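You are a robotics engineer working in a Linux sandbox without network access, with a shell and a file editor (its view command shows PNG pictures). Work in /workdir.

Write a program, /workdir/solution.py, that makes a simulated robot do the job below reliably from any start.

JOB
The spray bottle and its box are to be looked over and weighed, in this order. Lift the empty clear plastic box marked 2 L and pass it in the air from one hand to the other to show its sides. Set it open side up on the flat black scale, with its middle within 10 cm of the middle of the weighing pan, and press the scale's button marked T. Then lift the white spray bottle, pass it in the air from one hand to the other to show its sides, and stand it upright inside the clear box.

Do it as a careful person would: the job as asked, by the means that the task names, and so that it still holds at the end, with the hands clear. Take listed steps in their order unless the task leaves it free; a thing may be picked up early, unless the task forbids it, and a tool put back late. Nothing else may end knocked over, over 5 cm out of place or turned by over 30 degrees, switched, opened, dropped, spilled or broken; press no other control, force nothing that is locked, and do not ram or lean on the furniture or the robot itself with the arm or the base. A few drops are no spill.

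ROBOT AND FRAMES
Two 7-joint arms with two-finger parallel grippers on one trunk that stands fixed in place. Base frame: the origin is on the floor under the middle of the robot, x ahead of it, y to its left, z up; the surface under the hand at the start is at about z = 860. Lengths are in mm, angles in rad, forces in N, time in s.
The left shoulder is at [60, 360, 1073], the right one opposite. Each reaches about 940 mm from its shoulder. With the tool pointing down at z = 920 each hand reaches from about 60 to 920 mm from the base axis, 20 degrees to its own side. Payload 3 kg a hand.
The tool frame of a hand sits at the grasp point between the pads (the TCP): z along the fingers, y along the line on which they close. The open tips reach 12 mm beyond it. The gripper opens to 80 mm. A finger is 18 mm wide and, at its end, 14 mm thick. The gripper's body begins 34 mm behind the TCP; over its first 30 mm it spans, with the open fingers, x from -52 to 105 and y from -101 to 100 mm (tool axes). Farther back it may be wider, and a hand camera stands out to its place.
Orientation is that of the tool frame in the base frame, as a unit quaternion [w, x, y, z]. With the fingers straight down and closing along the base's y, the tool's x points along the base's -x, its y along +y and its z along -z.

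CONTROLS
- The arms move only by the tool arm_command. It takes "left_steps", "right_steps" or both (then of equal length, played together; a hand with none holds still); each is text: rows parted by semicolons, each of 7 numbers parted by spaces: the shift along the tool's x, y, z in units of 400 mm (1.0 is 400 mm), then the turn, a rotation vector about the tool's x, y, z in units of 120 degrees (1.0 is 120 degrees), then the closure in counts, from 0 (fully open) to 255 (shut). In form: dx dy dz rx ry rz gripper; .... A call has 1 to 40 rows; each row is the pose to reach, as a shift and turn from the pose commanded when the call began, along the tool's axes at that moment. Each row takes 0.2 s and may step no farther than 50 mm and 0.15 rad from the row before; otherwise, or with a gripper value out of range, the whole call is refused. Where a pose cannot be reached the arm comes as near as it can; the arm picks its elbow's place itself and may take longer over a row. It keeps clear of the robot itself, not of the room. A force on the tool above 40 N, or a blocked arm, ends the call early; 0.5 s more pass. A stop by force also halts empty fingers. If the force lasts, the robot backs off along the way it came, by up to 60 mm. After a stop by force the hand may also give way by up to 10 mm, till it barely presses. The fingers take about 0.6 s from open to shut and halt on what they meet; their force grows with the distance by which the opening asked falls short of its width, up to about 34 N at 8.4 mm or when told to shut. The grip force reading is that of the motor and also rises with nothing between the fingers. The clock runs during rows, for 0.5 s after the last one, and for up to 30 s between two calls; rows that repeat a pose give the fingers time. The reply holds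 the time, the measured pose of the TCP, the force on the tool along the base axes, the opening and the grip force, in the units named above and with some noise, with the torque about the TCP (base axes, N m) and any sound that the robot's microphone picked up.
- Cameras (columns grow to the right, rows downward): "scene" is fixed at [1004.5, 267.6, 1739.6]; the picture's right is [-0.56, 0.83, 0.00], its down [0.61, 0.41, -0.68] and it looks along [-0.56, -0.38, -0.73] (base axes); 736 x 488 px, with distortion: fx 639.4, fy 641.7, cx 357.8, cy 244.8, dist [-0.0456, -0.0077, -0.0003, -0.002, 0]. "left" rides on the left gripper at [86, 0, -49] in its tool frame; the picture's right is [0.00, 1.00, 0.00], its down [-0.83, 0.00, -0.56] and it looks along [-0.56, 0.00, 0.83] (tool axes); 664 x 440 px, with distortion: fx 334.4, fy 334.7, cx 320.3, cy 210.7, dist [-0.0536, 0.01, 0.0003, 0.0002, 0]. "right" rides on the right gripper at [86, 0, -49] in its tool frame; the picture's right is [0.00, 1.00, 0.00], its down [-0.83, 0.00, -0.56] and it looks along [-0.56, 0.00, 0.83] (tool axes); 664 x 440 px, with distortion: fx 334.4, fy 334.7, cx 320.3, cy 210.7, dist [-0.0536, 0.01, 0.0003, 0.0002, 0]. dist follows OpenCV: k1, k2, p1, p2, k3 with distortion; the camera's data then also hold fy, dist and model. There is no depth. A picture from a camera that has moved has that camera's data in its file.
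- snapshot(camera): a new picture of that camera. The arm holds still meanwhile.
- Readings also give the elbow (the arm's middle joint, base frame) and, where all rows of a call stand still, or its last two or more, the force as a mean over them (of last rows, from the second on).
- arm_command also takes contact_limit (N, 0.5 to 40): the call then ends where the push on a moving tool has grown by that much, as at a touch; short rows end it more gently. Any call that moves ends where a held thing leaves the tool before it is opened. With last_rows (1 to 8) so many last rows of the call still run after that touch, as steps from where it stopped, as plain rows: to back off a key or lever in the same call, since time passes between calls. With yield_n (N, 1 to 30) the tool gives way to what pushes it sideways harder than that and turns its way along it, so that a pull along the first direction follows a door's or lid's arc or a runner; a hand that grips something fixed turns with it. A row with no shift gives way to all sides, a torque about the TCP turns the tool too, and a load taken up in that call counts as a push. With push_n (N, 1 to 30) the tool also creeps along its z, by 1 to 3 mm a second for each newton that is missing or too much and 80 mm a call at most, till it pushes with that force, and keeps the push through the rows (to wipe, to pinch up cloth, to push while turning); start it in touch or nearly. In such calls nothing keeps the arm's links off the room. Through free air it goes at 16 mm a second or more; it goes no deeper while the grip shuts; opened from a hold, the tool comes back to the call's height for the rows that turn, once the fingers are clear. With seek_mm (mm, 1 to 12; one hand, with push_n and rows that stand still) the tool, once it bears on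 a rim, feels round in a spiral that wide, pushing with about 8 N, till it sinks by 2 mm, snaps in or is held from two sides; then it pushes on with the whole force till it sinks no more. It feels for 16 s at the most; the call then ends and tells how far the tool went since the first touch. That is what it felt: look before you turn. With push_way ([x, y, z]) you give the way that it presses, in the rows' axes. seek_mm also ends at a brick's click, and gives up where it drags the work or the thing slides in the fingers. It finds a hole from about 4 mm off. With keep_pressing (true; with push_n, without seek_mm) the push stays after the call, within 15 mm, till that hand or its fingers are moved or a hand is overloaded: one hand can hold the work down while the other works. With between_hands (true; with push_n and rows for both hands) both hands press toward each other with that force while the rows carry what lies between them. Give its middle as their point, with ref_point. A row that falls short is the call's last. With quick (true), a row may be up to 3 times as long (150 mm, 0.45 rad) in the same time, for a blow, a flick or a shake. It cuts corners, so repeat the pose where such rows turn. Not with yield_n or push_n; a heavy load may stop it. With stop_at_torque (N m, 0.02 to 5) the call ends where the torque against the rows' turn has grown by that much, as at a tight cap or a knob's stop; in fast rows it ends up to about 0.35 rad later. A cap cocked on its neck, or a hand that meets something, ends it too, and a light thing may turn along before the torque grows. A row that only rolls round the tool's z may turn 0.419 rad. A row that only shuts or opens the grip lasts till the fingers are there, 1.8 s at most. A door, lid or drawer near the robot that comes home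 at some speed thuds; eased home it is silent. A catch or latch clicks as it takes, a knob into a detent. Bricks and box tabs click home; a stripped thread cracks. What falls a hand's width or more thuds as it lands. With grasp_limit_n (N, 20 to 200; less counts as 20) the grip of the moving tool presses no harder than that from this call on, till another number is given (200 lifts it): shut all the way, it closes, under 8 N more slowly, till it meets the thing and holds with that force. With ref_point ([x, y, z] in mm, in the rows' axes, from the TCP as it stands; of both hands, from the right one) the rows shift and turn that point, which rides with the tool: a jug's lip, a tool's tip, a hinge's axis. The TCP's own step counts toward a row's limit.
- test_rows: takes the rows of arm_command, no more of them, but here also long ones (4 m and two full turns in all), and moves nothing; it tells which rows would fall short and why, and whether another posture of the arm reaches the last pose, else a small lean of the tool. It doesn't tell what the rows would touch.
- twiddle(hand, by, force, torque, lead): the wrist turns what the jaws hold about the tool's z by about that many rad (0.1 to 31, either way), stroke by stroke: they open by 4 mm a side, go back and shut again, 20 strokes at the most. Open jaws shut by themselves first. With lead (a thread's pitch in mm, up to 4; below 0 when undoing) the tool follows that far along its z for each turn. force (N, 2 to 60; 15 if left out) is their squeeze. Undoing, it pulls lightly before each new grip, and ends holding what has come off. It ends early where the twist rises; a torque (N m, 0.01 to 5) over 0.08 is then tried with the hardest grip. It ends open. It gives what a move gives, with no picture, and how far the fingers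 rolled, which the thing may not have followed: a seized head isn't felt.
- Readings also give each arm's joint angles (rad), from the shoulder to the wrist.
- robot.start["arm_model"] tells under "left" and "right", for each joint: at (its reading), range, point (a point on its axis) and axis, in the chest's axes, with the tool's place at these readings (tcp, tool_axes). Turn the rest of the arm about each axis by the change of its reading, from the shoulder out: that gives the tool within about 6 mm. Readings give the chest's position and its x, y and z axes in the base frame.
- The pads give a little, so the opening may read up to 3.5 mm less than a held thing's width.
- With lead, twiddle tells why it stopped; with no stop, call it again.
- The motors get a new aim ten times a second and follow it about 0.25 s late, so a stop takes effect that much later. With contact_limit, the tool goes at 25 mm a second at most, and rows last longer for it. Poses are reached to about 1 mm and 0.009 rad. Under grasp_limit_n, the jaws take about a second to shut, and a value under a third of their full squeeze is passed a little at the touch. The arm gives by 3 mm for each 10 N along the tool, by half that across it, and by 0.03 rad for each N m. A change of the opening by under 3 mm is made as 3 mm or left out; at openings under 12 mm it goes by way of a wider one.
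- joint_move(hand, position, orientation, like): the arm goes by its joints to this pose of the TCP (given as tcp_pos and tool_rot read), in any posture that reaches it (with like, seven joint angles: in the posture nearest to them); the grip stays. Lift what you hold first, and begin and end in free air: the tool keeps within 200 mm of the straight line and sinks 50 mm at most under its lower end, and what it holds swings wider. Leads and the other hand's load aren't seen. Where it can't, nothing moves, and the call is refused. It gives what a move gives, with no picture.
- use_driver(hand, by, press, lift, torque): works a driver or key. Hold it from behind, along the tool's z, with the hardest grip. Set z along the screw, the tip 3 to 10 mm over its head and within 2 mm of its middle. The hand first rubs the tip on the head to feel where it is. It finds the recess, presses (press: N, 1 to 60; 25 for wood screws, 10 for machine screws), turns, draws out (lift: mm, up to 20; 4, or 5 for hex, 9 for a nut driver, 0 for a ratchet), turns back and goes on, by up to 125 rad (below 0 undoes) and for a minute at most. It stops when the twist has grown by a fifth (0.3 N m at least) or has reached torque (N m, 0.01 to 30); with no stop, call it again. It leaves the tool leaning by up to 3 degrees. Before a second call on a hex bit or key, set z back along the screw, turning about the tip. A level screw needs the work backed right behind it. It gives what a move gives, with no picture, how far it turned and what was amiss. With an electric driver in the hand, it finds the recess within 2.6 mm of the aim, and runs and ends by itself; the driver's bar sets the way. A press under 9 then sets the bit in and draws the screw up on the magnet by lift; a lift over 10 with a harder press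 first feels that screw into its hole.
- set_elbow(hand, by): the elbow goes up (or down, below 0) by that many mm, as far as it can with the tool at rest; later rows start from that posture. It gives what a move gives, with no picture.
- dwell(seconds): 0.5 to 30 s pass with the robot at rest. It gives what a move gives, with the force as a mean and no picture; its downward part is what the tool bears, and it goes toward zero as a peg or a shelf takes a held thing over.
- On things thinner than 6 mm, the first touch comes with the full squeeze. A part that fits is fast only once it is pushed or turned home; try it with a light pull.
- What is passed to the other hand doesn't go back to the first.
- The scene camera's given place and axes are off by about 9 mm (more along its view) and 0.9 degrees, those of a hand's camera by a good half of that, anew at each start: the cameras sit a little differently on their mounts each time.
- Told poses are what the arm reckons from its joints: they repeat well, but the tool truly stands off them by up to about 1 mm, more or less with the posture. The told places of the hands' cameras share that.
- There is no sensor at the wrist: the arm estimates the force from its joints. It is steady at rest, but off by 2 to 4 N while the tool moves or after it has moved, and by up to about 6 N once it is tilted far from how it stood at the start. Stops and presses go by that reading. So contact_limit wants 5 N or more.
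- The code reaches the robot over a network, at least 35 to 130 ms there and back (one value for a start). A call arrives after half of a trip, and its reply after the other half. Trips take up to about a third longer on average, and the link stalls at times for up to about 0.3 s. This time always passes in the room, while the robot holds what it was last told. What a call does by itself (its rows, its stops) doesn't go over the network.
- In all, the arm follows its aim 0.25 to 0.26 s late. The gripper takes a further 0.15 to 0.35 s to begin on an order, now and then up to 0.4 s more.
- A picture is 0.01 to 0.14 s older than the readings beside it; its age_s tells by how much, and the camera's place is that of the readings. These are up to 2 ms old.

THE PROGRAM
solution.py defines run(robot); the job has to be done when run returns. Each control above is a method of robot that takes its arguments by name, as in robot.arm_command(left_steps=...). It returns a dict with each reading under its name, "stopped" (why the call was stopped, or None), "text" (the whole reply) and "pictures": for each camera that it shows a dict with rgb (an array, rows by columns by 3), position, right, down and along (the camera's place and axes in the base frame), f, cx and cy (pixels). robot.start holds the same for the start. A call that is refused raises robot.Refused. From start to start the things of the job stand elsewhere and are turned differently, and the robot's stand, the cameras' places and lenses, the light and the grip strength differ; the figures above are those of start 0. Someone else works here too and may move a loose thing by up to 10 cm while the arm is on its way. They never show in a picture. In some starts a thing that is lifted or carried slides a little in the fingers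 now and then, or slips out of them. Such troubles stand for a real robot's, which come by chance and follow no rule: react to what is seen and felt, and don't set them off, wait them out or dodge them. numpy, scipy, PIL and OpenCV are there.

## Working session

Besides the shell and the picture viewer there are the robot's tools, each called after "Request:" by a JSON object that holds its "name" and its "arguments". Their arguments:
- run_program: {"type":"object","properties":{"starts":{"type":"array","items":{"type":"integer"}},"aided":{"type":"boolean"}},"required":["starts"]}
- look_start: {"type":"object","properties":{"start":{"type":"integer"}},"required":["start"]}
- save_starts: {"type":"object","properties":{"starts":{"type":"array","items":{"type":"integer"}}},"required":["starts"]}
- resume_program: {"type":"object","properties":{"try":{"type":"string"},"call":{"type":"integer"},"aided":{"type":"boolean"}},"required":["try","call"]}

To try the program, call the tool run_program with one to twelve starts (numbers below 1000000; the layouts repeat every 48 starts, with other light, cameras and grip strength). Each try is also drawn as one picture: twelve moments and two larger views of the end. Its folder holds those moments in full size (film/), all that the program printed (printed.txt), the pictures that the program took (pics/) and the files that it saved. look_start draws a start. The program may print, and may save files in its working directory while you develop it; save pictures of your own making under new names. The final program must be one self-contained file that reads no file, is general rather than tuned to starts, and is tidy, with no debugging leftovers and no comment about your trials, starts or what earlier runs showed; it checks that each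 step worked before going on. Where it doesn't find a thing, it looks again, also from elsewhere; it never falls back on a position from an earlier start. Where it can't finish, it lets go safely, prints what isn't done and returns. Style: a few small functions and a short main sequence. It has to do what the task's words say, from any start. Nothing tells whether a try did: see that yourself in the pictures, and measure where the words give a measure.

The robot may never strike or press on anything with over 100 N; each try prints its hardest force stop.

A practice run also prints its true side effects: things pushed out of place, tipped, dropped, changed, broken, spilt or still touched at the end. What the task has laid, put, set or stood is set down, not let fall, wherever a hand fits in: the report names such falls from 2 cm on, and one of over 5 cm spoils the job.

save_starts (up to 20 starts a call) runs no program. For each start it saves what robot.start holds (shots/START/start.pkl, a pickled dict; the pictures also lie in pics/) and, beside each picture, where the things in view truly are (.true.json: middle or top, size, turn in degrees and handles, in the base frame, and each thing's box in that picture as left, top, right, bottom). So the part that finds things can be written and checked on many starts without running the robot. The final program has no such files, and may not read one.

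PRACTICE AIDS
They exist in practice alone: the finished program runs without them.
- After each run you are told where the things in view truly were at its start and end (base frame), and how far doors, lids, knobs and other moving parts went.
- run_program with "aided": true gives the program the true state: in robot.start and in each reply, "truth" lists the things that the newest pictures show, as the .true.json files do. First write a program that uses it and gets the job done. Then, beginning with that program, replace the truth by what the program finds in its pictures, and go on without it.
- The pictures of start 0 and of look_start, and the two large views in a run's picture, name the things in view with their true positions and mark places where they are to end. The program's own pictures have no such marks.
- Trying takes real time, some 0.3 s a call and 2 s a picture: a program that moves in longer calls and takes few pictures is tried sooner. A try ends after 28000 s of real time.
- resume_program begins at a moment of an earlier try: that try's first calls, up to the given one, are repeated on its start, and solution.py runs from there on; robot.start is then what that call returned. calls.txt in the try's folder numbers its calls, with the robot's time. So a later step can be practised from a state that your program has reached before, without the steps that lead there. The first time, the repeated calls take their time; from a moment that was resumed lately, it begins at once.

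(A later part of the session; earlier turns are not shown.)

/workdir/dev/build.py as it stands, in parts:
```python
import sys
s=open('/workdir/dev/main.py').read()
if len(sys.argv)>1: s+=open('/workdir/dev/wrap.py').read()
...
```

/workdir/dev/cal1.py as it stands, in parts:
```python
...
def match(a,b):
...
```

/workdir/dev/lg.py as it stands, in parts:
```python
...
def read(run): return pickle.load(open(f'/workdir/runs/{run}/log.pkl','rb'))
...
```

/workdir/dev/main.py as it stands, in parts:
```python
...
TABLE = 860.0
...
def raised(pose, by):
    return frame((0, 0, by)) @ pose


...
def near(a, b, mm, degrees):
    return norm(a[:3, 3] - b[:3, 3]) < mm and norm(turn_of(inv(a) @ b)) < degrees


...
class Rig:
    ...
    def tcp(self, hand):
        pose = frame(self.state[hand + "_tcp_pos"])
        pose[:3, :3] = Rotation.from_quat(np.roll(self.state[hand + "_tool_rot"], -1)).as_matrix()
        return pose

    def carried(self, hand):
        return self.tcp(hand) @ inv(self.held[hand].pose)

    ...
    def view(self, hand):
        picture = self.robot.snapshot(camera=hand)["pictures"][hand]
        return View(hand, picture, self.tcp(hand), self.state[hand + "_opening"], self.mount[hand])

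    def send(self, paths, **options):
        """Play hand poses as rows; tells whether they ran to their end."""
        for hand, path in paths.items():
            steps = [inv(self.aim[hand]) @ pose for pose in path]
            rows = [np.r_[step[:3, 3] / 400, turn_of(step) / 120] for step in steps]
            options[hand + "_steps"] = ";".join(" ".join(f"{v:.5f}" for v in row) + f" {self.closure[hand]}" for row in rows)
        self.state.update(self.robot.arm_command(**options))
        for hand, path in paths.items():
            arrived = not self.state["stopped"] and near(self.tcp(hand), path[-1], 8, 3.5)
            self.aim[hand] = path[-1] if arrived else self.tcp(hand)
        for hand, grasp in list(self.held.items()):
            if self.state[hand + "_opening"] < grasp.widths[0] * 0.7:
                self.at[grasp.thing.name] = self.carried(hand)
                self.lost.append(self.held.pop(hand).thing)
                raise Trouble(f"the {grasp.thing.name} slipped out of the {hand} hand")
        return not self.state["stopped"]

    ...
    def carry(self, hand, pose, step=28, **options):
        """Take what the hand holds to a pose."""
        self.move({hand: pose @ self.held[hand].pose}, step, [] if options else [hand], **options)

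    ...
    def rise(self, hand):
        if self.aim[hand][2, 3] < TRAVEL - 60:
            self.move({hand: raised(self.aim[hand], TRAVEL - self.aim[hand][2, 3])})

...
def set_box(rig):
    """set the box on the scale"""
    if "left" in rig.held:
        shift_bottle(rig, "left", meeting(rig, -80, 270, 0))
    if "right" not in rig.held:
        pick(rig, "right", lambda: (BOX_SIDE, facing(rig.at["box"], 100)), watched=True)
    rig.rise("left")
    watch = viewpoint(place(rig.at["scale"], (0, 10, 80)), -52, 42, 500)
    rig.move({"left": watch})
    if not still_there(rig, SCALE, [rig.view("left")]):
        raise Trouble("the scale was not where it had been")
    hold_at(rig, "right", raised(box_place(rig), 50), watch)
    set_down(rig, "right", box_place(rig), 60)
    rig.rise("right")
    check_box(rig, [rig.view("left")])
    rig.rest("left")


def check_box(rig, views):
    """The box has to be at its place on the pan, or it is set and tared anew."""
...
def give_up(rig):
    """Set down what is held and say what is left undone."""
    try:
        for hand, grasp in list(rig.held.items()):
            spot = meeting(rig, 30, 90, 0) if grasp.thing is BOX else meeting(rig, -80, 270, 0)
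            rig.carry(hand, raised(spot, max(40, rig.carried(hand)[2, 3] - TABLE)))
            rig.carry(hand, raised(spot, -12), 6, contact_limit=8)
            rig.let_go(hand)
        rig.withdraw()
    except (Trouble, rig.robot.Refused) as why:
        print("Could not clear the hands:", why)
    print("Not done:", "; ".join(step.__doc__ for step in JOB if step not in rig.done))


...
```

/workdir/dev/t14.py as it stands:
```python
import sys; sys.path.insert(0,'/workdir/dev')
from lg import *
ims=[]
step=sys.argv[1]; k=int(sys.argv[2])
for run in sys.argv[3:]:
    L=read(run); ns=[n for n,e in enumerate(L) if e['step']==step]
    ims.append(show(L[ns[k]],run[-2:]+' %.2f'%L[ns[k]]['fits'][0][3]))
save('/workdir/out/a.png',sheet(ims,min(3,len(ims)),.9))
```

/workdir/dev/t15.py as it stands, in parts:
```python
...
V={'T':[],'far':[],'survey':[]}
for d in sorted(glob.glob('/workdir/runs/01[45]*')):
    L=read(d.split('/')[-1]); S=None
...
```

```bash
cd /workdir; python3 dev/stat.py 016 | cut -c1-190; for s in 70 71 73 57; do echo == $s; awk '/STEP press_tare/,/STEP pass_bottle/' runs/016_start$s/printed.txt | cut -c1-150; done
python3 dev/t14.py press_tare -1 016_start69 016_start70 016_start71 016_start72 016_start73 016_start57
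```

```text
016_start67 pass_bottle   r 160.0 [ 469 -565 1157] e3/0.7 Fz -0.7 op 0.0 q 0.3 -0.4 -0.8 2.2 0.1 1.3 -1.7  stopped in row 7 (right hand): the held thing left the tool
016_start67 pass_bottle Trouble while trying to pass the bottle from the right hand to the left: the bottle slipped out of the right hand
016_start67 pass_bottle DETECT v24 bottle (467 -552 860 y-110 t0.0) ['0.65/0.65', '0.64/0.64', '0.25/0.25', '0.20/0.20', '0.37/0.37', '0.36/0.36', '0.17/0.17', '0.28/0.28'] t
016_start71 pass_box DETECT v14 box (524 75 860 y163 t0.0) ['0.22/0.22', '0.50/0.50', '0.21/0.21', '0.00/0.00', '0.21/0.21', '0.28/0.28', '0.18/0.18', '0.26/0.26', '0.28/0
clear_way    bottle #1 n10 qmed 0.80 qmin 0.68(57) emax 2.8(72)
clear_way    bottle #2 n10 qmed 0.81 qmin 0.68(57) emax 2.9(72)
clear_way    bottle #3 n10 qmed 0.74 qmin 0.64(70) emax 3.6(69)
clear_way    bottle #4 n10 qmed 0.81 qmin 0.79(73) emax 2.2(71)
pass_box     box    #1 n10 qmed 0.58 qmin 0.52(65) emax 3.5(65)
pass_box     box    #2 n10 qmed 0.58 qmin 0.52(65) emax 2.7(65)
pass_box     box    #3 n10 qmed 0.56 qmin 0.22(71) emax 35.9(71)
pass_box     box    #4 n10 qmed 0.62 qmin 0.56(71) emax 3.9(69)
set_box      scale  #1 n10 qmed 0.76 qmin 0.70(68) emax 7.6(73)
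set_box      box    #1 n10 qmed 0.56 qmin 0.52(69) emax 3.9(66)
set_box      box    #2 n10 qmed 0.64 qmin 0.48(69) emax 3.6(65)
press_tare   scale  #1 n10 qmed 0.70 qmin 0.66(57) emax 3.0(72)
press_tare   scale  #2 n10 qmed 0.73 qmin 0.70(57) emax 3.1(72)
pass_bottle  bottle #1 n11 qmed 0.71 qmin 0.66(57) emax 3.2(69)
pass_bottle  bottle #2 n11 qmed 0.73 qmin 0.68(57) emax 3.3(69)
pass_bottle  bottle #3 n11 qmed 0.68 qmin 0.63(69) emax 4.9(69)
pass_bottle  bottle #4 n10 qmed 0.54 qmin 0.44(57) emax 4.6(70)
stand_bottle box    #1 n10 qmed 0.69 qmin 0.68(70) emax 3.1(67)
stand_bottle bottle #1 n10 qmed 0.68 qmin 0.63(65) emax 2.4(57)
stand_bottle box    #2 n10 qmed 0.60 qmin 0.58(72) emax 2.6(72)
stand_bottle bottle #2 n10 qmed 0.70 qmin 0.65(57) emax 3.5(67)
check_end    bottle #1 n10 qmed 0.62 qmin 0.56(65) emax 3.5(69)
pass_box     box    #5 n 2 qmed 0.60 qmin 0.60(71) emax 4.0(65)
pass_bottle  bottle #5 n 1 qmed 0.65 qmin 0.65(65) emax 1.6(65)
set_box      box    #3 n 1 qmed 0.66 qmin 0.66(69) emax 1.1(69)
stand_bottle bottle #3 n 1 qmed 0.70 qmin 0.70(69) emax 2.7(69)
pass_box     box    #6 n 1 qmed 0.52 qmin 0.52(71) emax 4.5(71)
pass_box     box    #7 n 1 qmed 0.63 qmin 0.63(71) emax 2.0(71)
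== 70
STEP press_tare
  r 129.4 [ 662 -164 1005] e1/0.3 Fz -0.8 op 0.0 q 0.2 0.2 0.1 2.0 0.1 0.7 -0.4  
FIT v19 scale (783 -95 860 y1 t0.0) -> (783 -101 860 y-0 t0.0) q0.72/0.36 true [783.0, -100.0, 878.0] ERR [ 0.4 -0.8  0. ]
  r 134.4 [ 684 -152  902] e1/0.4 Fz 0.2 op 0.0 q 0.2 0.5 0.1 2.0 0.0 0.5 -0.3 14 
  r 137.2 [ 684 -152  894] e5/0.3 Fz 3.1 op 0.0 q 0.2 0.5 0.1 2.0 0.0 0.5 -0.3 8 stopped in row 11 (right hand): TOUCH
  HEARD : click
stopped in row 11 (right hand): the force on the tool changed by as much
  r 139.2 [ 661 -168 1005] e2/0.3 Fz -1.8 op 0.0 q 0.2 0.2 0.1 2.0 0.1 0.7 -0.4  
FIT v20 scale (783 -101 860 y-0 t0.0) -> (783 -101 860 y-0 t0.0) q0.76/0.38 true [783.0, -100.0, 878.0] ERR [ 0.3 -0.6  0. ]
  r 142.1 [ 660 -167 1269] e2/0.4 Fz -1.1 op 0.0 q 0.2 0.1 0.1 1.5 0.1 1.3 -0.3  
  r 145.1 [ 438 -369 1299] e3/0.5 Fz -1.5 op 80.1 q -0.0 -0.5 -0.0 2.0 -0.0 1.7 -0.0  
STEP pass_bottle
== 71
STEP press_tare
  r 137.4 [ 658 -262 1005] e2/0.4 Fz 1.5 op 0.0 q -0.1 0.2 0.2 2.1 0.1 0.6 -0.6  
FIT v22 scale (781 -193 860 y1 t0.0) -> (783 -200 860 y-0 t0.0) q0.70/0.36 true [783.0, -200.0, 878.0] ERR [ 0.3 -0.2  0. ]
  r 142.4 [ 683 -251  901] e2/0.4 Fz 2.2 op 0.0 q -0.0 0.4 0.2 2.1 0.0 0.4 -0.5 14 
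  r 145.4 [ 683 -251  894] e5/0.4 Fz 5.3 op 0.0 q -0.0 0.4 0.2 2.1 0.0 0.4 -0.5 8 stopped in row 11 (right hand): TOUCH
  HEARD : click
stopped in row 11 (right hand): the force on the tool changed by as much
  r 147.4 [ 661 -267 1005] e1/0.4 Fz 1.2 op 0.0 q -0.1 0.2 0.2 2.1 0.1 0.7 -0.6  
FIT v23 scale (783 -200 860 y-0 t0.0) -> (783 -201 860 y-1 t0.0) q0.73/0.37 true [783.0, -200.0, 878.0] ERR [ 0.4 -0.5 -0. ]
  r 150.3 [ 661 -267 1268] e2/0.4 Fz 1.6 op 0.0 q -0.1 0.0 0.2 1.6 0.1 1.3 -0.5  
  r 153.1 [ 440 -371 1298] e2/0.2 Fz 1.1 op 80.0 q -0.2 -0.5 0.1 2.0 0.1 1.7 -0.1  
STEP pass_bottle
== 73
STEP press_tare
  r 131.0 [ 710 -214 1000] e7/0.4 Fz -0.9 op 0.0 q 0.2 0.3 0.0 1.9 0.2 0.7 -0.5  
FIT v19 scale (833 -142 860 y1 t0.0) -> (832 -150 860 y-0 t0.0) q0.72/0.36 true [833.0, -150.0, 878.0] ERR [-0.6 -0.5 -0. ]
  r 135.9 [ 731 -202  897] e6/0.2 Fz 0.4 op 0.0 q 0.2 0.5 0.0 1.8 0.2 0.5 -0.5 14 
  r 138.2 [ 731 -202  893] e4/0.1 Fz 2.3 op 0.0 q 0.2 0.6 0.0 1.8 0.2 0.5 -0.5 8 stopped in row 9 (right hand): TOUCH
  HEARD : click
stopped in row 9 (right hand): the force on the tool changed by as much 
  r 140.2 [ 710 -217 1005] e1/0.3 Fz -1.8 op 0.0 q 0.2 0.3 0.0 1.9 0.1 0.7 -0.5  
FIT v20 scale (832 -150 860 y-0 t0.0) -> (833 -150 860 y-1 t0.0) q0.74/0.37 true [833.0, -150.0, 878.0] ERR [-0.4 -0.4 -0. ]
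  r 143.1 [ 709 -218 1268] e2/0.2 Fz -0.5 op 0.0 q 0.2 0.2 0.0 1.3 0.1 1.4 -0.4  
  r 146.0 [ 439 -371 1298] e2/0.5 Fz -2.4 op 80.1 q 0.1 -0.5 -0.1 2.0 -0.0 1.7 0.0  
STEP pass_bottle
== 57
STEP press_tare
  r 125.4 [ 710 -214 1007] e1/0.2 Fz -1.9 op 0.0 q 0.1 0.3 0.1 1.9 0.1 0.7 -0.5  
FIT v19 scale (832 -144 860 y1 t0.0) -> (834 -150 860 y-0 t0.0) q0.66/0.32 true [833.0, -150.0, 878.0] ERR [0.7 0.4 0. ]
  r 130.3 [ 733 -200  903] e1/0.2 Fz -1.0 op 0.0 q 0.2 0.5 0.1 1.8 0.1 0.6 -0.5 14 
  r 133.1 [ 733 -200  892] e3/0.1 Fz 3.2 op 0.0 q 0.2 0.6 0.1 1.8 0.1 0.5 -0.5 8 
  HEARD : click
  r 135.2 [ 711 -216 1006] e1/0.2 Fz -1.6 op 0.0 q 0.1 0.3 0.1 1.9 0.1 0.7 -0.5  
FIT v20 scale (834 -150 860 y-0 t0.0) -> (834 -149 860 y-1 t0.0) q0.70/0.34 true [833.0, -150.0, 878.0] ERR [1.2 0.7 0. ]
  r 138.1 [ 711 -217 1270] e1/0.3 Fz -4.3 op 0.0 q 0.1 0.2 0.1 1.3 0.1 1.4 -0.4  
  r 141.1 [ 440 -370 1301] e1/0.4 Fz -1.4 op 79.9 q -0.0 -0.5 -0.0 2.0 -0.0 1.7 -0.0  
STEP pass_bottle
```

View /workdir/out/a.png

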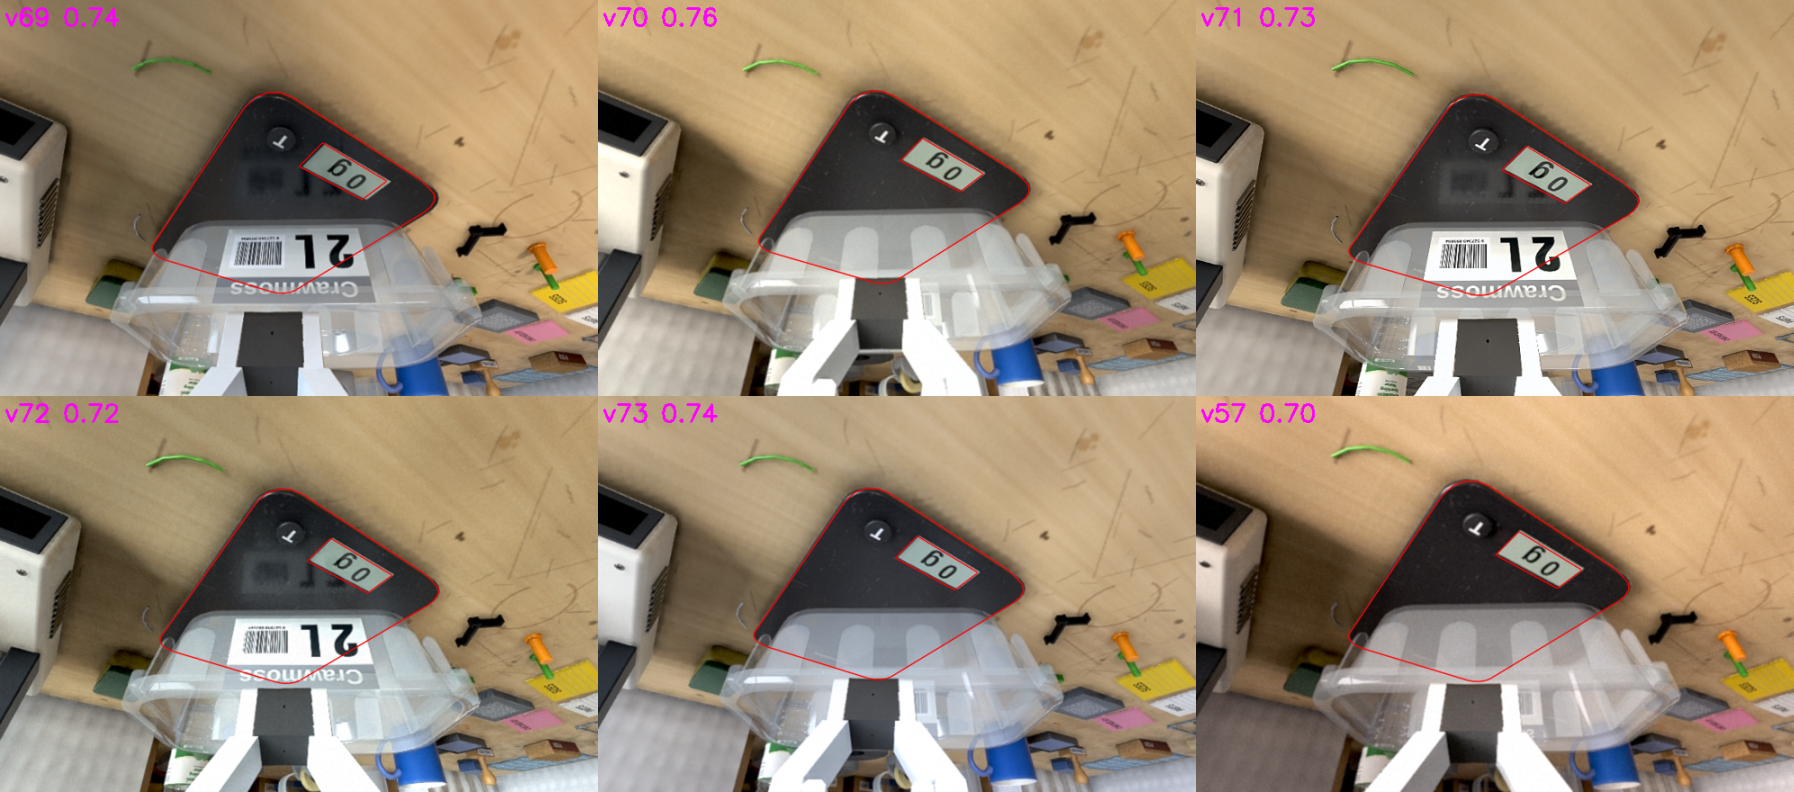

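```bash
cd /workdir && python3 - <<'E'
import glob,re,collections
for f in sorted(glob.glob('runs/016*/printed.txt')):
    out=[];step=''
    for l in open(f):
        if l.startswith('STEP'): step=l.split()[1]
        g=re.match(r'  ([lr]) ([\d.]+) .* e(\d+)/([\d.]+) ',l)
        if g and 'stopped' not in l and (int(g[3])>=4 or float(g[4])>=1.2): out.append('%s:%s%s e%s/%s'%(step[:7],g[1],g[2].split('.')[0],g[3],g[4]))
    print(f.split('/')[1],*out)
E
awk '/STEP set_box/,/STEP press_tare/' runs/016_start73/printed.txt | cut -c1-150
sed -i "s#runs/01\[45\]\*#runs/01[56]*#" dev/t15.py; python3 dev/t15.py "[(109.5,83.5,20,7,3,-19.5),(109.5,83.5,20,7,2,-19.5),(109.5,83.5,20,2,4,-19.5),(109.5,83.5,20,2,5.5,-19.5),(109.5,83.5,20,0,5,-19.5)]"
```

```text
016_start57 set_box:r118 e23/0.5
016_start65 set_box:r119 e35/1.0 press_t:r134 e4/0.3 check_e:l213 e7/0.6
016_start66 set_box:r114 e21/0.7 stand_b:l190 e4/0.8 check_e:l206 e6/0.5
016_start67 press_t:r137 e4/0.8 press_t:r142 e4/0.8 press_t:r145 e5/0.8 pass_bo:r148 e6/0.6 pass_bo:r150 e6/0.6 pass_bo:r152 e6/0.6 pass_bo:r155 e5/0.7 pass_bo:r158 e5/0.6
016_start68 set_box:r121 e5/0.9 press_t:r142 e5/0.7 press_t:r144 e6/0.9 pass_bo:r148 e8/0.9 pass_bo:r150 e7/0.9 pass_bo:r152 e6/0.9 pass_bo:r155 e6/0.9 pass_bo:r157 e6/0.8 pass_bo:r159 e7/0.6 pass_bo:r161 e7/0.8 pass_bo:r166 e5/0.8 pass_bo:r167 e4/0.7 pass_bo:r181 e4/0.7 pass_bo:r184 e6/0.7 pass_bo:r188 e6/0.8 stand_b:r194 e5/1.0 check_e:r217 e5/0.9
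016_start69 set_box:r124 e5/0.8
016_start70 pass_bo:r60 e4/0.3 pass_bo:r63 e4/0.4 pass_bo:r65 e4/0.4 stand_b:l198 e5/0.9 stand_b:l200 e5/0.7 check_e:l213 e4/0.5
016_start71 pass_bo:l67 e51/0.6 pass_bo:r67 e68/10.2 check_e:l223 e7/0.4
016_start72 stand_b:l194 e4/0.6
016_start73 set_box:r123 e7/0.6 press_t:r131 e7/0.4 press_t:r135 e6/0.2 pass_bo:r149 e4/0.6 pass_bo:r151 e4/0.7 stand_b:l198 e4/0.4 stand_b:l202 e4/0.5 check_e:l215 e4/0.4
STEP set_box
  l 105.5 [ 542  170 1269] e1/0.5 Fz -0.8 op 80.1 q 0.1 -0.2 0.2 1.8 0.2 1.5 0.3  
  l 108.5 [ 661   80 1246] e2/0.4 Fz 0.1 op 80.1 q 0.1 0.2 0.3 1.4 0.0 1.3 -0.5  
FIT v16 scale (832 -149 860 y0 t0.0) -> (833 -142 860 y1 t0.0) q0.80/0.80 true [833.0, -150.0, 878.0] ERR [-0.5  7.6  0. ]
  r 112.9 [ 802 -184  986] e1/0.2 Fz -0.3 op 3.2 q 0.1 0.7 0.2 1.4 -0.0 0.9 -2.0  
FIT v17 box (839 -115 928 y126 t0.1) -> (837 -113 925 y126 t0.6) q0.56/0.56 true [838.0, -115.0, 967.0] y126.0 t1 ERR [-1.1  2.5 -0.5]
  r 116.3 [ 804 -186  937] e11/0.4 Fz -0.3 op 3.2 q 0.1 0.7 0.2 1.4 -0.0 0.8 -2.0 6 stopped in row 14 (right hand): TOUCH
  r 118.7 [ 803 -186  937] e1/0.6 Fz -2.2 op 60.4 q 0.1 0.7 0.2 1.4 -0.0 0.8 -2.0  
  r 121.0 [ 784 -201 1055] e1/0.6 Fz -2.7 op 60.4 q 0.0 0.5 0.2 1.4 -0.0 1.0 -2.0  
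  r 123.6 [ 784 -202 1264] e7/0.6 Fz -1.1 op 60.4 q 0.1 0.7 0.2 0.5 -0.1 1.7 -2.0  
FIT v18 box (837 -114 878 y126 t0.0) -> (839 -115 878 y125 t0.0) q0.69/0.69 true [839.0, -116.0, 919.0] y126.0 t0 ERR [-0.4  0.7 -0. ]
  l 127.1 [ 438  370 1301] e2/0.3 Fz 0.3 op 80.1 q -0.1 -0.5 0.1 2.0 0.0 1.7 -0.1  
STEP press_tare
{'T': 38, 'far': 19, 'survey': 22}
(109.5, 83.5, 20, 7, 3, -19.5) T q 0.72/0.67 [ 0.44 -0.38] [2.26 2.55] | far q 0.77/0.70 [1.05 3.21] [3.22 5.44] | survey q 0.68/0.59 [0.74 0.27] [1.87 0.74] |
(109.5, 83.5, 20, 7, 2, -19.5) T q 0.68/0.55 [ 0.11 -0.3 ] [2.97 2.64] | far q 0.76/0.70 [1.33 2.67] [3.45 4.9 ] | survey q 0.71/0.62 [0.95 1.05] [2.25 1.57] |
(109.5, 83.5, 20, 2, 4, -19.5) T q 0.64/0.54 [-0.57 -0.23] [3.44 2.52] | far q 0.76/0.70 [1.37 2.41] [3.09 5.09] | survey q 0.72/0.63 [0.88 1.1 ] [2.33 1.86] |
(109.5, 83.5, 20, 2, 5.5, -19.5) T q 0.72/0.66 [ 0.22 -0.37] [1.86 2.65] | far q 0.76/0.70 [1.23 2.82] [3.27 5.  ] | survey q 0.68/0.59 [0.65 0.25] [1.65 0.75] |
(109.5, 83.5, 20, 0, 5, -19.5) T q 0.64/0.58 [-0.34 -0.33] [2.76 2.59] | far q 0.76/0.70 [1.39 2.1 ] [3.06 4.25] | survey q 0.71/0.62 [0.87 1.21] [2.43 1.88] |
```

```bash
cd /workdir && awk '/STEP pass_box/,/STEP set_box/' runs/016_start71/printed.txt | cut -c1-190; sed -n '/STEP set_box/,/STEP press_tare/p' runs/016_start65/printed.txt | cut -c1-150; python3 dev/lg.py 016_start71 12 13 14 15 16 17
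```

```text
STEP pass_box
  l 57.2 [ 607   67 1271] e1/0.1 Fz 2.9 op 80.0 q 0.4 0.5 0.2 0.8 -0.0 2.1 -1.3  
  r 57.2 [ 393 -104 1246] e1/0.4 Fz 2.2 op 80.0 q 0.2 -0.6 0.3 2.2 0.3 1.4 -0.8  
FIT v12 box (470 106 860 y-16 t0.0) -> (471 106 860 y-15 t0.0) q0.58/0.58 true [471.0, 106.0, 901.0] y164.0 t0 ERR [0.  0.1 0. ]
  l 60.0 [ 607   67 1038] e1/0.1 Fz 0.0 op 80.0 q 0.3 0.4 0.2 1.6 -0.0 1.4 -1.3  
  r 60.0 [ 394 -104 1246] e1/0.4 Fz 1.5 op 80.0 q 0.2 -0.6 0.3 2.2 0.3 1.4 -0.8  
FIT v13 box (471 106 860 y-15 t0.0) -> (471 106 860 y-15 t0.0) q0.58/0.58 true [471.0, 106.0, 901.0] y164.0 t0 ERR [-0.3  0.1  0. ]
  l 61.9 [593  70 975] e1/0.1 Fz -0.1 op 80.0 q 0.3 0.4 0.2 1.8 -0.0 1.2 -1.3  
  r 61.9 [ 394 -104 1246] e1/0.4 Fz 1.5 op 80.0 q 0.2 -0.6 0.3 2.2 0.3 1.4 -0.8  
FIT v14 box (471 106 860 y-15 t0.0) -> (488 84 860 y-13 t0.0) q0.22/0.22 true [524.0, 73.0, 901.0] y164.0 t0 ERR [-35.9  11.4  -0. ]
DETECT v14 box (524 75 860 y163 t0.0) ['0.22/0.22', '0.50/0.50', '0.21/0.21', '0.00/0.00', '0.21/0.21', '0.28/0.28', '0.18/0.18', '0.26/0.26', '0.28/0.28'] true [524.0, 73.0, 901.0] y164.0 t
  l 66.1 [ 594   71 1270] e0/0.1 Fz -2.3 op 80.0 q 0.3 0.4 0.2 0.9 -0.0 2.0 -1.3  
  l 67.7 [ 615   60 1269] e51/0.6 Fz -1.1 op 80.0 q 0.4 0.7 0.2 0.4 -0.1 2.2 -1.3  
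  r 67.7 [ 459 -128 1246] e68/10.2 Fz 1.9 op 80.0 q 0.2 -0.4 0.2 2.0 0.2 1.4 -1.0  
FIT v15 box (524 75 860 y-17 t0.0) -> (523 74 860 y-16 t0.0) q0.56/0.56 true [524.0, 73.0, 901.0] y164.0 t0 ERR [-1.1  1.  -0. ]
  l 70.6 [ 659   33 1038] e1/0.1 Fz 1.8 op 80.0 q 0.4 0.6 0.1 1.3 -0.0 1.5 -1.3  
  r 70.6 [ 523 -149 1248] e1/0.2 Fz 0.2 op 80.0 q 0.2 -0.2 0.2 1.9 0.2 1.4 -1.3  
FIT v16 box (523 74 860 y-16 t0.0) -> (522 76 860 y-14 t0.0) q0.60/0.60 true [524.0, 73.0, 901.0] y164.0 t0 ERR [-1.7  3.3 -0. ]
  l 72.5 [645  38 974] e1/0.1 Fz 0.7 op 80.0 q 0.4 0.6 0.1 1.4 -0.0 1.3 -1.3  
  r 72.5 [ 523 -149 1248] e1/0.3 Fz 0.3 op 80.0 q 0.2 -0.2 0.2 1.9 0.2 1.4 -1.3  
FIT v17 box (522 76 860 y-14 t0.0) -> (522 77 860 y-14 t0.0) q0.52/0.52 true [524.0, 73.0, 901.0] y164.0 t0 ERR [-1.5  4.5 -0. ]
  l 75.6 [635  50 920] e1/0.4 Fz 1.3 op 80.0 q 0.4 0.6 0.1 1.6 -0.0 1.2 -1.3 14 
  l 77.8 [635  50 920] e1/0.5 Fz 1.7 op 17.2 q 0.4 0.6 0.1 1.6 -0.0 1.2 -1.3  
  l 80.2 [635  50 965] e1/0.2 Fz -3.5 op 17.2 q 0.4 0.5 0.1 1.5 -0.0 1.3 -1.3  
  r 84.2 [ 440 -369 1300] e1/0.5 Fz 0.7 op 80.0 q -0.2 -0.5 0.1 2.0 0.1 1.7 -0.1  
  l 86.1 [ 635   50 1020] e1/0.2 Fz -4.6 op 17.2 q 0.4 0.5 0.1 1.5 0.0 1.4 -1.3  
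  l 90.5 [ 491  147 1020] e1/0.2 Fz -3.2 op 17.2 q 0.4 -0.2 0.1 2.4 0.3 0.8 0.2  
  r 94.5 [ 491  -25 1224] e2/0.5 Fz 2.4 op 80.0 q 0.2 -0.0 0.5 1.7 -0.1 1.5 -0.9  
FIT v18 box (490 30 961 y90 t0.0) -> (499 30 962 y90 t1.1) q0.63/0.63 true [501.0, 31.0, 1003.0] y-90.0 t0 ERR [-2.  -0.3  0.4]
  r 96.9 [ 411   -2 1110] e1/0.3 Fz 0.6 op 80.0 q 0.3 -0.3 0.5 2.3 -0.0 1.0 -0.8  
  r 101.2 [ 429   -4 1022] e0/0.2 Fz 1.7 op 80.0 q 0.3 -0.1 0.5 2.4 -0.1 0.8 -0.7 14 
  r 103.4 [ 429   -4 1022] e0/0.3 Fz 1.4 op 3.2 q 0.3 -0.1 0.5 2.4 -0.1 0.8 -0.7  
  l 105.4 [ 491  147 1021] e1/0.3 Fz -0.1 op 79.6 q 0.4 -0.2 0.1 2.4 0.3 0.8 0.2  
  l 107.8 [ 490  170 1138] e2/0.3 Fz -2.9 op 79.6 q 0.3 -0.3 0.0 2.3 0.2 1.1 0.3  
STEP set_box
STEP set_box
  l 100.9 [ 542  176 1270] e1/0.3 Fz 0.3 op 79.8 q 0.1 -0.2 0.1 1.8 0.3 1.5 0.2  
  l 103.8 [ 663   77 1248] e0/0.3 Fz 1.5 op 79.8 q 0.2 0.2 0.2 1.4 0.1 1.3 -0.5  
FIT v17 scale (833 -151 860 y-0 t0.0) -> (831 -148 860 y1 t0.0) q0.79/0.79 true [833.0, -150.0, 878.0] ERR [-1.6  2.3  0. ]
  r 108.9 [ 799 -190  985] e1/0.7 Fz -0.7 op 2.9 q -0.0 0.7 0.3 1.4 -0.1 0.9 -1.9  
FIT v18 box (835 -121 927 y126 t0.7) -> (832 -117 931 y127 t2.4) q0.61/0.61 true [834.0, -121.0, 973.0] y-54.0 t0 ERR [-3.3  2.4 -1.5]
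  r 112.6 [ 802 -190  932] e8/1.2 Fz -0.1 op 2.9 q 0.0 0.7 0.3 1.4 -0.2 0.8 -1.9 6 stopped in row 15 (right hand): TOUCH
  r 115.1 [ 801 -190  930] e3/1.1 Fz -0.2 op 60.3 q 0.0 0.7 0.3 1.4 -0.2 0.9 -1.9  
  r 117.5 [ 786 -198 1049] e3/1.1 Fz -0.1 op 60.3 q -0.0 0.6 0.3 1.4 -0.1 1.1 -1.9  
  r 119.7 [ 788 -194 1236] e35/1.0 Fz 0.6 op 60.3 q 0.1 0.8 0.3 0.4 -0.2 1.7 -1.9  
FIT v19 box (836 -120 878 y126 t0.0) -> (834 -123 878 y125 t0.0) q0.66/0.66 true [838.0, -122.0, 919.0] y-54.0 t0 ERR [-3.6 -1.3 -0. ]
  l 123.2 [ 440  371 1301] e1/0.3 Fz 0.4 op 79.8 q -0.0 -0.5 -0.0 2.0 0.0 1.7 -0.0  
STEP press_tare
```

View /workdir/out/a.png

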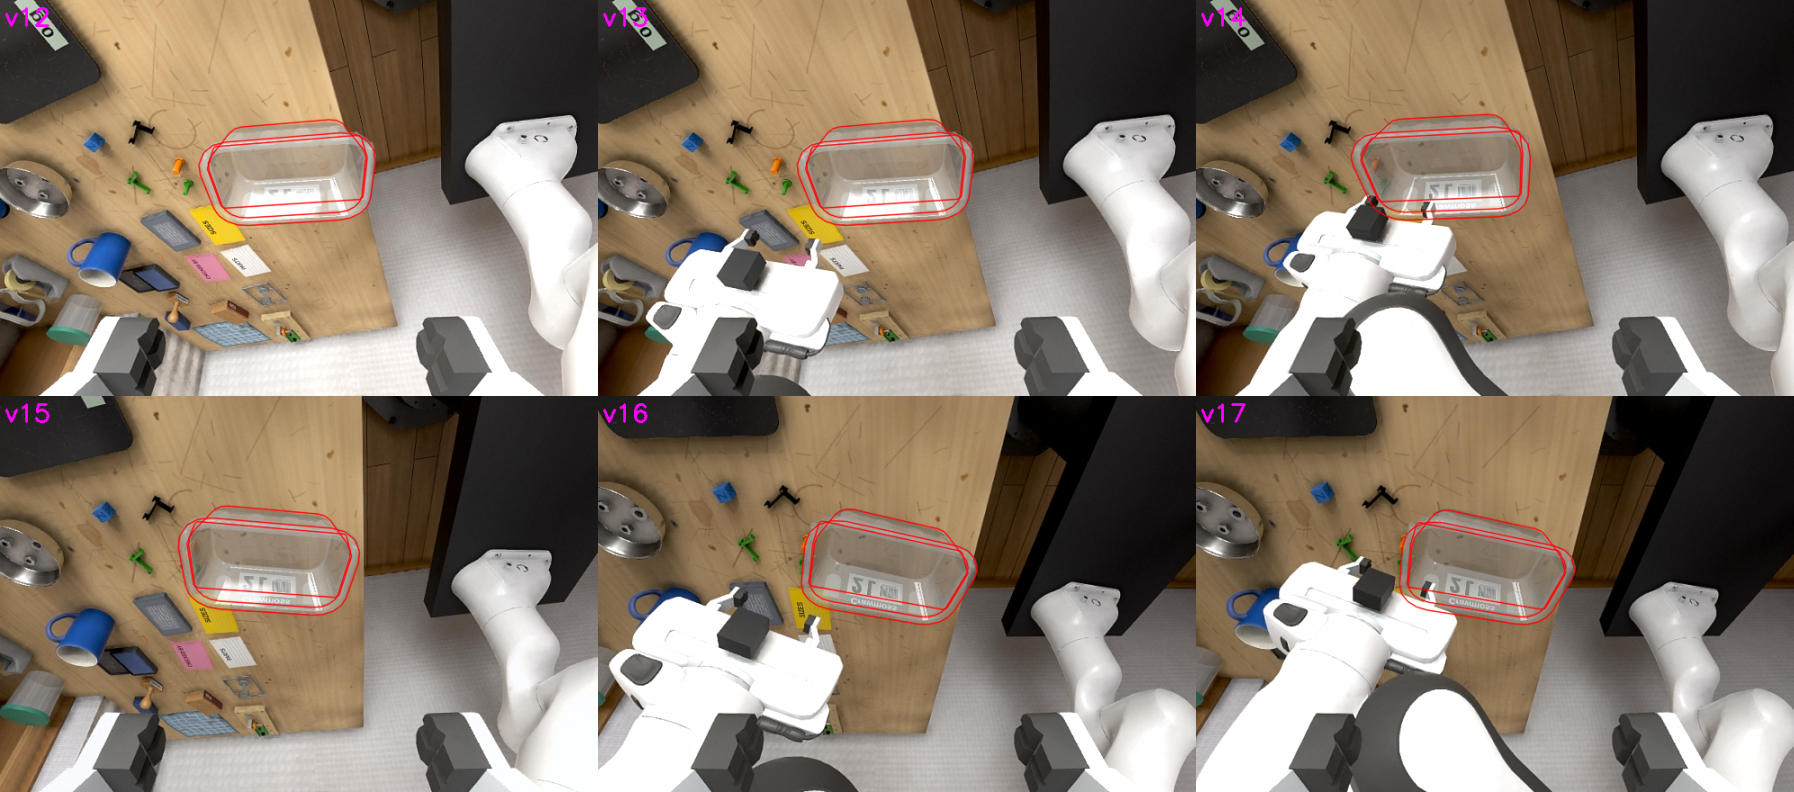

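```bash
cd /workdir && for s in 69 65; do echo == $s; grep -E "STEP|FIT" runs/016_start$s/printed.txt | sed -n '/STEP pass_box/,$p' | grep -v scale | cut -c1-100 | awk '/STEP/{print;next}{print}' | grep -E "STEP| t[1-9]| t[0-9][0-9]"; done; sed -n '/STEP pass_bottle/,/STEP stand/p' runs/016_start67/printed.txt | cut -c1-130 | sed -n 8,16p;  sed -n '/STEP stand_bottle/,$p' runs/016_start69/printed.txt | cut -c1-140
```

```text
== 69
STEP pass_box
FIT v15 box (490 30 960 y90 t0.2) -> (491 28 965 y90 t1.2) q0.66/0.66 true [494.0, 30.0, 1002.0] y-9
STEP set_box
FIT v17 box (787 -116 926 y126 t0.6) -> (782 -118 917 y125 t6.0) q0.52/0.52 true [786.0, -116.0, 956
FIT v18 box (787 -116 926 y126 t0.6) -> (787 -115 925 y126 t1.2) q0.48/0.48 true [789.0, -117.0, 966
STEP press_tare
STEP pass_bottle
STEP stand_bottle
FIT v27 bottle (775 -102 995 y-46 t0.5) -> (768 -96 996 y-46 t2.7) q0.73/0.73 true [776.0, -103.0, 1
STEP check_end
== 65
STEP pass_box
FIT v15 box (543 31 960 y90 t0.2) -> (543 37 948 y90 t3.7) q0.62/0.62 true [543.0, 34.0, 992.0] y-90
STEP set_box
FIT v18 box (835 -121 927 y126 t0.7) -> (832 -117 931 y127 t2.4) q0.61/0.61 true [834.0, -121.0, 973
STEP press_tare
STEP pass_bottle
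FIT v25 bottle (544 -82 959 y-90 t0.3) -> (542 -102 933 y-90 t3.6) q0.64/0.64 true [543.0, -94.0, 10
FIT v26 bottle (544 -82 959 y-90 t0.4) -> (544 -89 958 y-90 t2.1) q0.65/0.65 true [545.0, -86.0, 109
STEP stand_bottle
FIT v28 bottle (827 -106 997 y-46 t0.1) -> (825 -102 995 y-46 t1.5) q0.63/0.63 true [828.0, -106.0, 
STEP check_end
  r 155.9 [ 469 -566 1116] e5/0.7 Fz 0.1 op 79.7 q 0.3 -0.4 -0.8 2.3 0.2 1.2 -1.8 14 
  r 158.2 [ 469 -565 1116] e5/0.6 Fz 0.1 op 23.9 q 0.3 -0.4 -0.8 2.3 0.2 1.2 -1.8  
  r 160.0 [ 469 -565 1157] e3/0.7 Fz -0.7 op 0.0 q 0.3 -0.4 -0.8 2.2 0.1 1.3 -1.7  stopped in row 7 (right hand): the held thing l
Trouble while trying to pass the bottle from the right hand to the left: the bottle slipped out of the right hand
  r 162.0 [ 469 -565 1157] e0/0.0 Fz -0.7 op 80.0 q 0.3 -0.4 -0.8 2.2 0.1 1.3 -1.7  
  r 164.5 [ 453 -608 1267] e0/0.0 Fz -1.7 op 80.0 q 0.3 -0.4 -0.8 1.8 0.2 1.6 -1.7  
  r 168.1 [ 440 -370 1300] e1/0.3 Fz 0.2 op 80.0 q -0.0 -0.5 -0.0 2.0 -0.0 1.7 -0.0  
  r 170.5 [ 428 -522 1320] e1/0.2 Fz -1.1 op 80.0 q -0.2 -0.2 -0.2 1.6 0.0 2.0 0.2  
DETECT v24 bottle (467 -552 860 y-110 t0.0) ['0.65/0.65', '0.64/0.64', '0.25/0.25', '0.20/0.20', '0.37/0.37', '0.36/0.36', '0.17/0
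STEP stand_bottle
  l 191.3 [ 492  -63 1248] e1/0.1 Fz -9.4 op 24.2 q 1.1 -0.2 -0.5 2.1 1.4 0.8 -1.8  
  l 193.4 [ 493   37 1248] e1/0.1 Fz -8.4 op 24.2 q 1.0 -0.4 -0.5 2.3 1.2 0.9 -1.8  
  r 196.2 [ 648 -271 1291] e1/0.3 Fz 0.3 op 80.0 q 0.1 0.0 -0.0 1.5 0.2 1.4 -0.8  
FIT v26 box (790 -117 878 y125 t0.0) -> (788 -117 878 y126 t0.0) q0.71/0.71 true [790.0, -118.0, 919.0] y-54.0 t0 ERR [-1.5  0.5  0. ]
  l 200.1 [ 765  -89 1244] e2/0.5 Fz -7.2 op 24.2 q 1.0 0.6 -0.6 1.3 1.5 0.4 -1.3  
FIT v27 bottle (775 -102 995 y-46 t0.5) -> (768 -96 996 y-46 t2.7) q0.73/0.73 true [776.0, -103.0, 1128.0] y134.0 t3 ERR [-0.6  0.6  2.3]
  l 202.6 [ 763  -87 1245] e1/0.1 Fz -7.5 op 24.2 q 1.0 0.6 -0.6 1.3 1.6 0.3 -1.4  
FIT v28 bottle (776 -101 997 y-46 t0.1) -> (775 -102 997 y-46 t0.3) q0.72/0.72 true [779.0, -104.0, 1129.0] y134.0 t0 ERR [-1.1  0.2  2.9]
FIT v28 box (788 -117 878 y126 t0.0) -> (788 -117 878 y126 t0.0) q0.61/0.61 true [790.0, -118.0, 919.0] y-54.0 t0 ERR [-2.4  0.5  0. ]
  l 205.0 [ 763  -87 1159] e1/0.4 Fz -8.3 op 24.2 q 1.0 0.6 -0.5 1.4 1.9 0.3 -1.7  
FIT v29 bottle (774 -101 911 y-46 t0.4) -> (774 -101 911 y-46 t0.5) q0.70/0.70 true [779.0, -104.0, 1043.0] y134.0 t1 ERR [-1.7  0.7  2.7]
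  l 207.5 [ 763  -87 1133] e15/0.4 Fz -3.4 op 24.2 q 1.0 0.6 -0.5 1.4 2.0 0.3 -1.8 6 stopped in row 9 (left hand): TOUCH
  l 210.4 [ 763  -87 1132] e1/0.1 Fz 1.0 op 80.0 q 1.0 0.6 -0.5 1.4 2.0 0.3 -1.8  
  l 212.8 [ 690  -12 1176] e1/0.1 Fz -1.0 op 80.0 q 1.0 0.2 -0.5 1.8 2.0 0.3 -2.0  
STEP check_end
  l 214.7 [ 690  -12 1270] e1/0.0 Fz -1.1 op 80.0 q 1.0 0.2 -0.5 1.7 1.6 0.3 -1.6  
  l 218.6 [ 438  368 1300] e3/0.6 Fz 1.3 op 80.0 q 0.4 -0.5 -0.3 2.0 -0.1 1.7 0.1  
FIT v30 bottle (777 -101 882 y-46 t0.0) -> (776 -97 882 y-48 t0.0) q0.67/0.67 true [779.0, -103.0, 1017.0] y134.0 t0 ERR [-0.3  3.5  0. ]
  r 221.5 [ 440 -368 1299] e2/0.3 Fz 1.0 op 80.0 q 0.0 -0.5 -0.0 2.0 -0.0 1.7 -0.0  
Done: the bottle stands in the tared box on the scale.
                                                                                                                                            
```

```bash
cd /workdir && python3 - <<'E'
s=open('dev/main.py').read()
def rep(a,b):
    global s
    assert s.count(a)==1,(a,s.count(a)); s=s.replace(a,b)
rep('near(self.tcp(hand), path[-1], 8, 3.5)','near(self.tcp(hand), path[-1], 3, 1.2)')
rep('''    rig.rise("right")
    check_box(rig, [rig.view("left")])''','''    check_box(rig, [rig.view("left")])''')
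rep('''            rig.carry(hand, raised(spot, max(40, rig.carried(hand)[2, 3] - TABLE)))
''','''            rig.carry(hand, raised(spot, max(45, rig.carried(hand)[2, 3] - TABLE)), contact_limit=14)
''')
open('dev/main.py','w').write(s)
E
awk 'length>120{print FILENAME":"FNR": "length": "$0}' dev/main.py; python3 -m pyflakes dev/main.py 2>&1 | head
```

```text
dev/main.py:169: 126:     return np.stack(np.meshgrid(np.arange(250, 1020, cell), np.arange(-820, 700, cell), [height], indexing="ij"), -1)[:, :, 0]
dev/main.py:231: 123:             fine = [(c - a) / (4 * b - 2 * a - 2 * c + 1e-9) for a, b, c in (score[i - 1:i + 2, j], score[i, j - 1:j + 2])]
dev/main.py:281: 122:         score = sum(np.roll(layer, -np.int32(np.round(place(turn, point)[:2] / cell)), (0, 1)) for layer, point in layers)
dev/main.py:291: 128:     """For points on the outline: how they shift with the pose, the edge strength along their normals, and the share in view."""
dev/main.py:302: 125:             rows += [(*corners[a] + (corners[b] - corners[a]) * (i + 0.5) / count, dv / length, -du / length, label, *colour)
dev/main.py:417: 125:             options[hand + "_steps"] = ";".join(" ".join(f"{v:.5f}" for v in row) + f" {self.closure[hand]}" for row in rows)
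dev/main.py:442: 125:         free = all(self.send({hand: path[k:k + 22] for hand, path in paths.items()}, **options) for k in range(0, count, 22))
python3.13: No module named pyflakes
```

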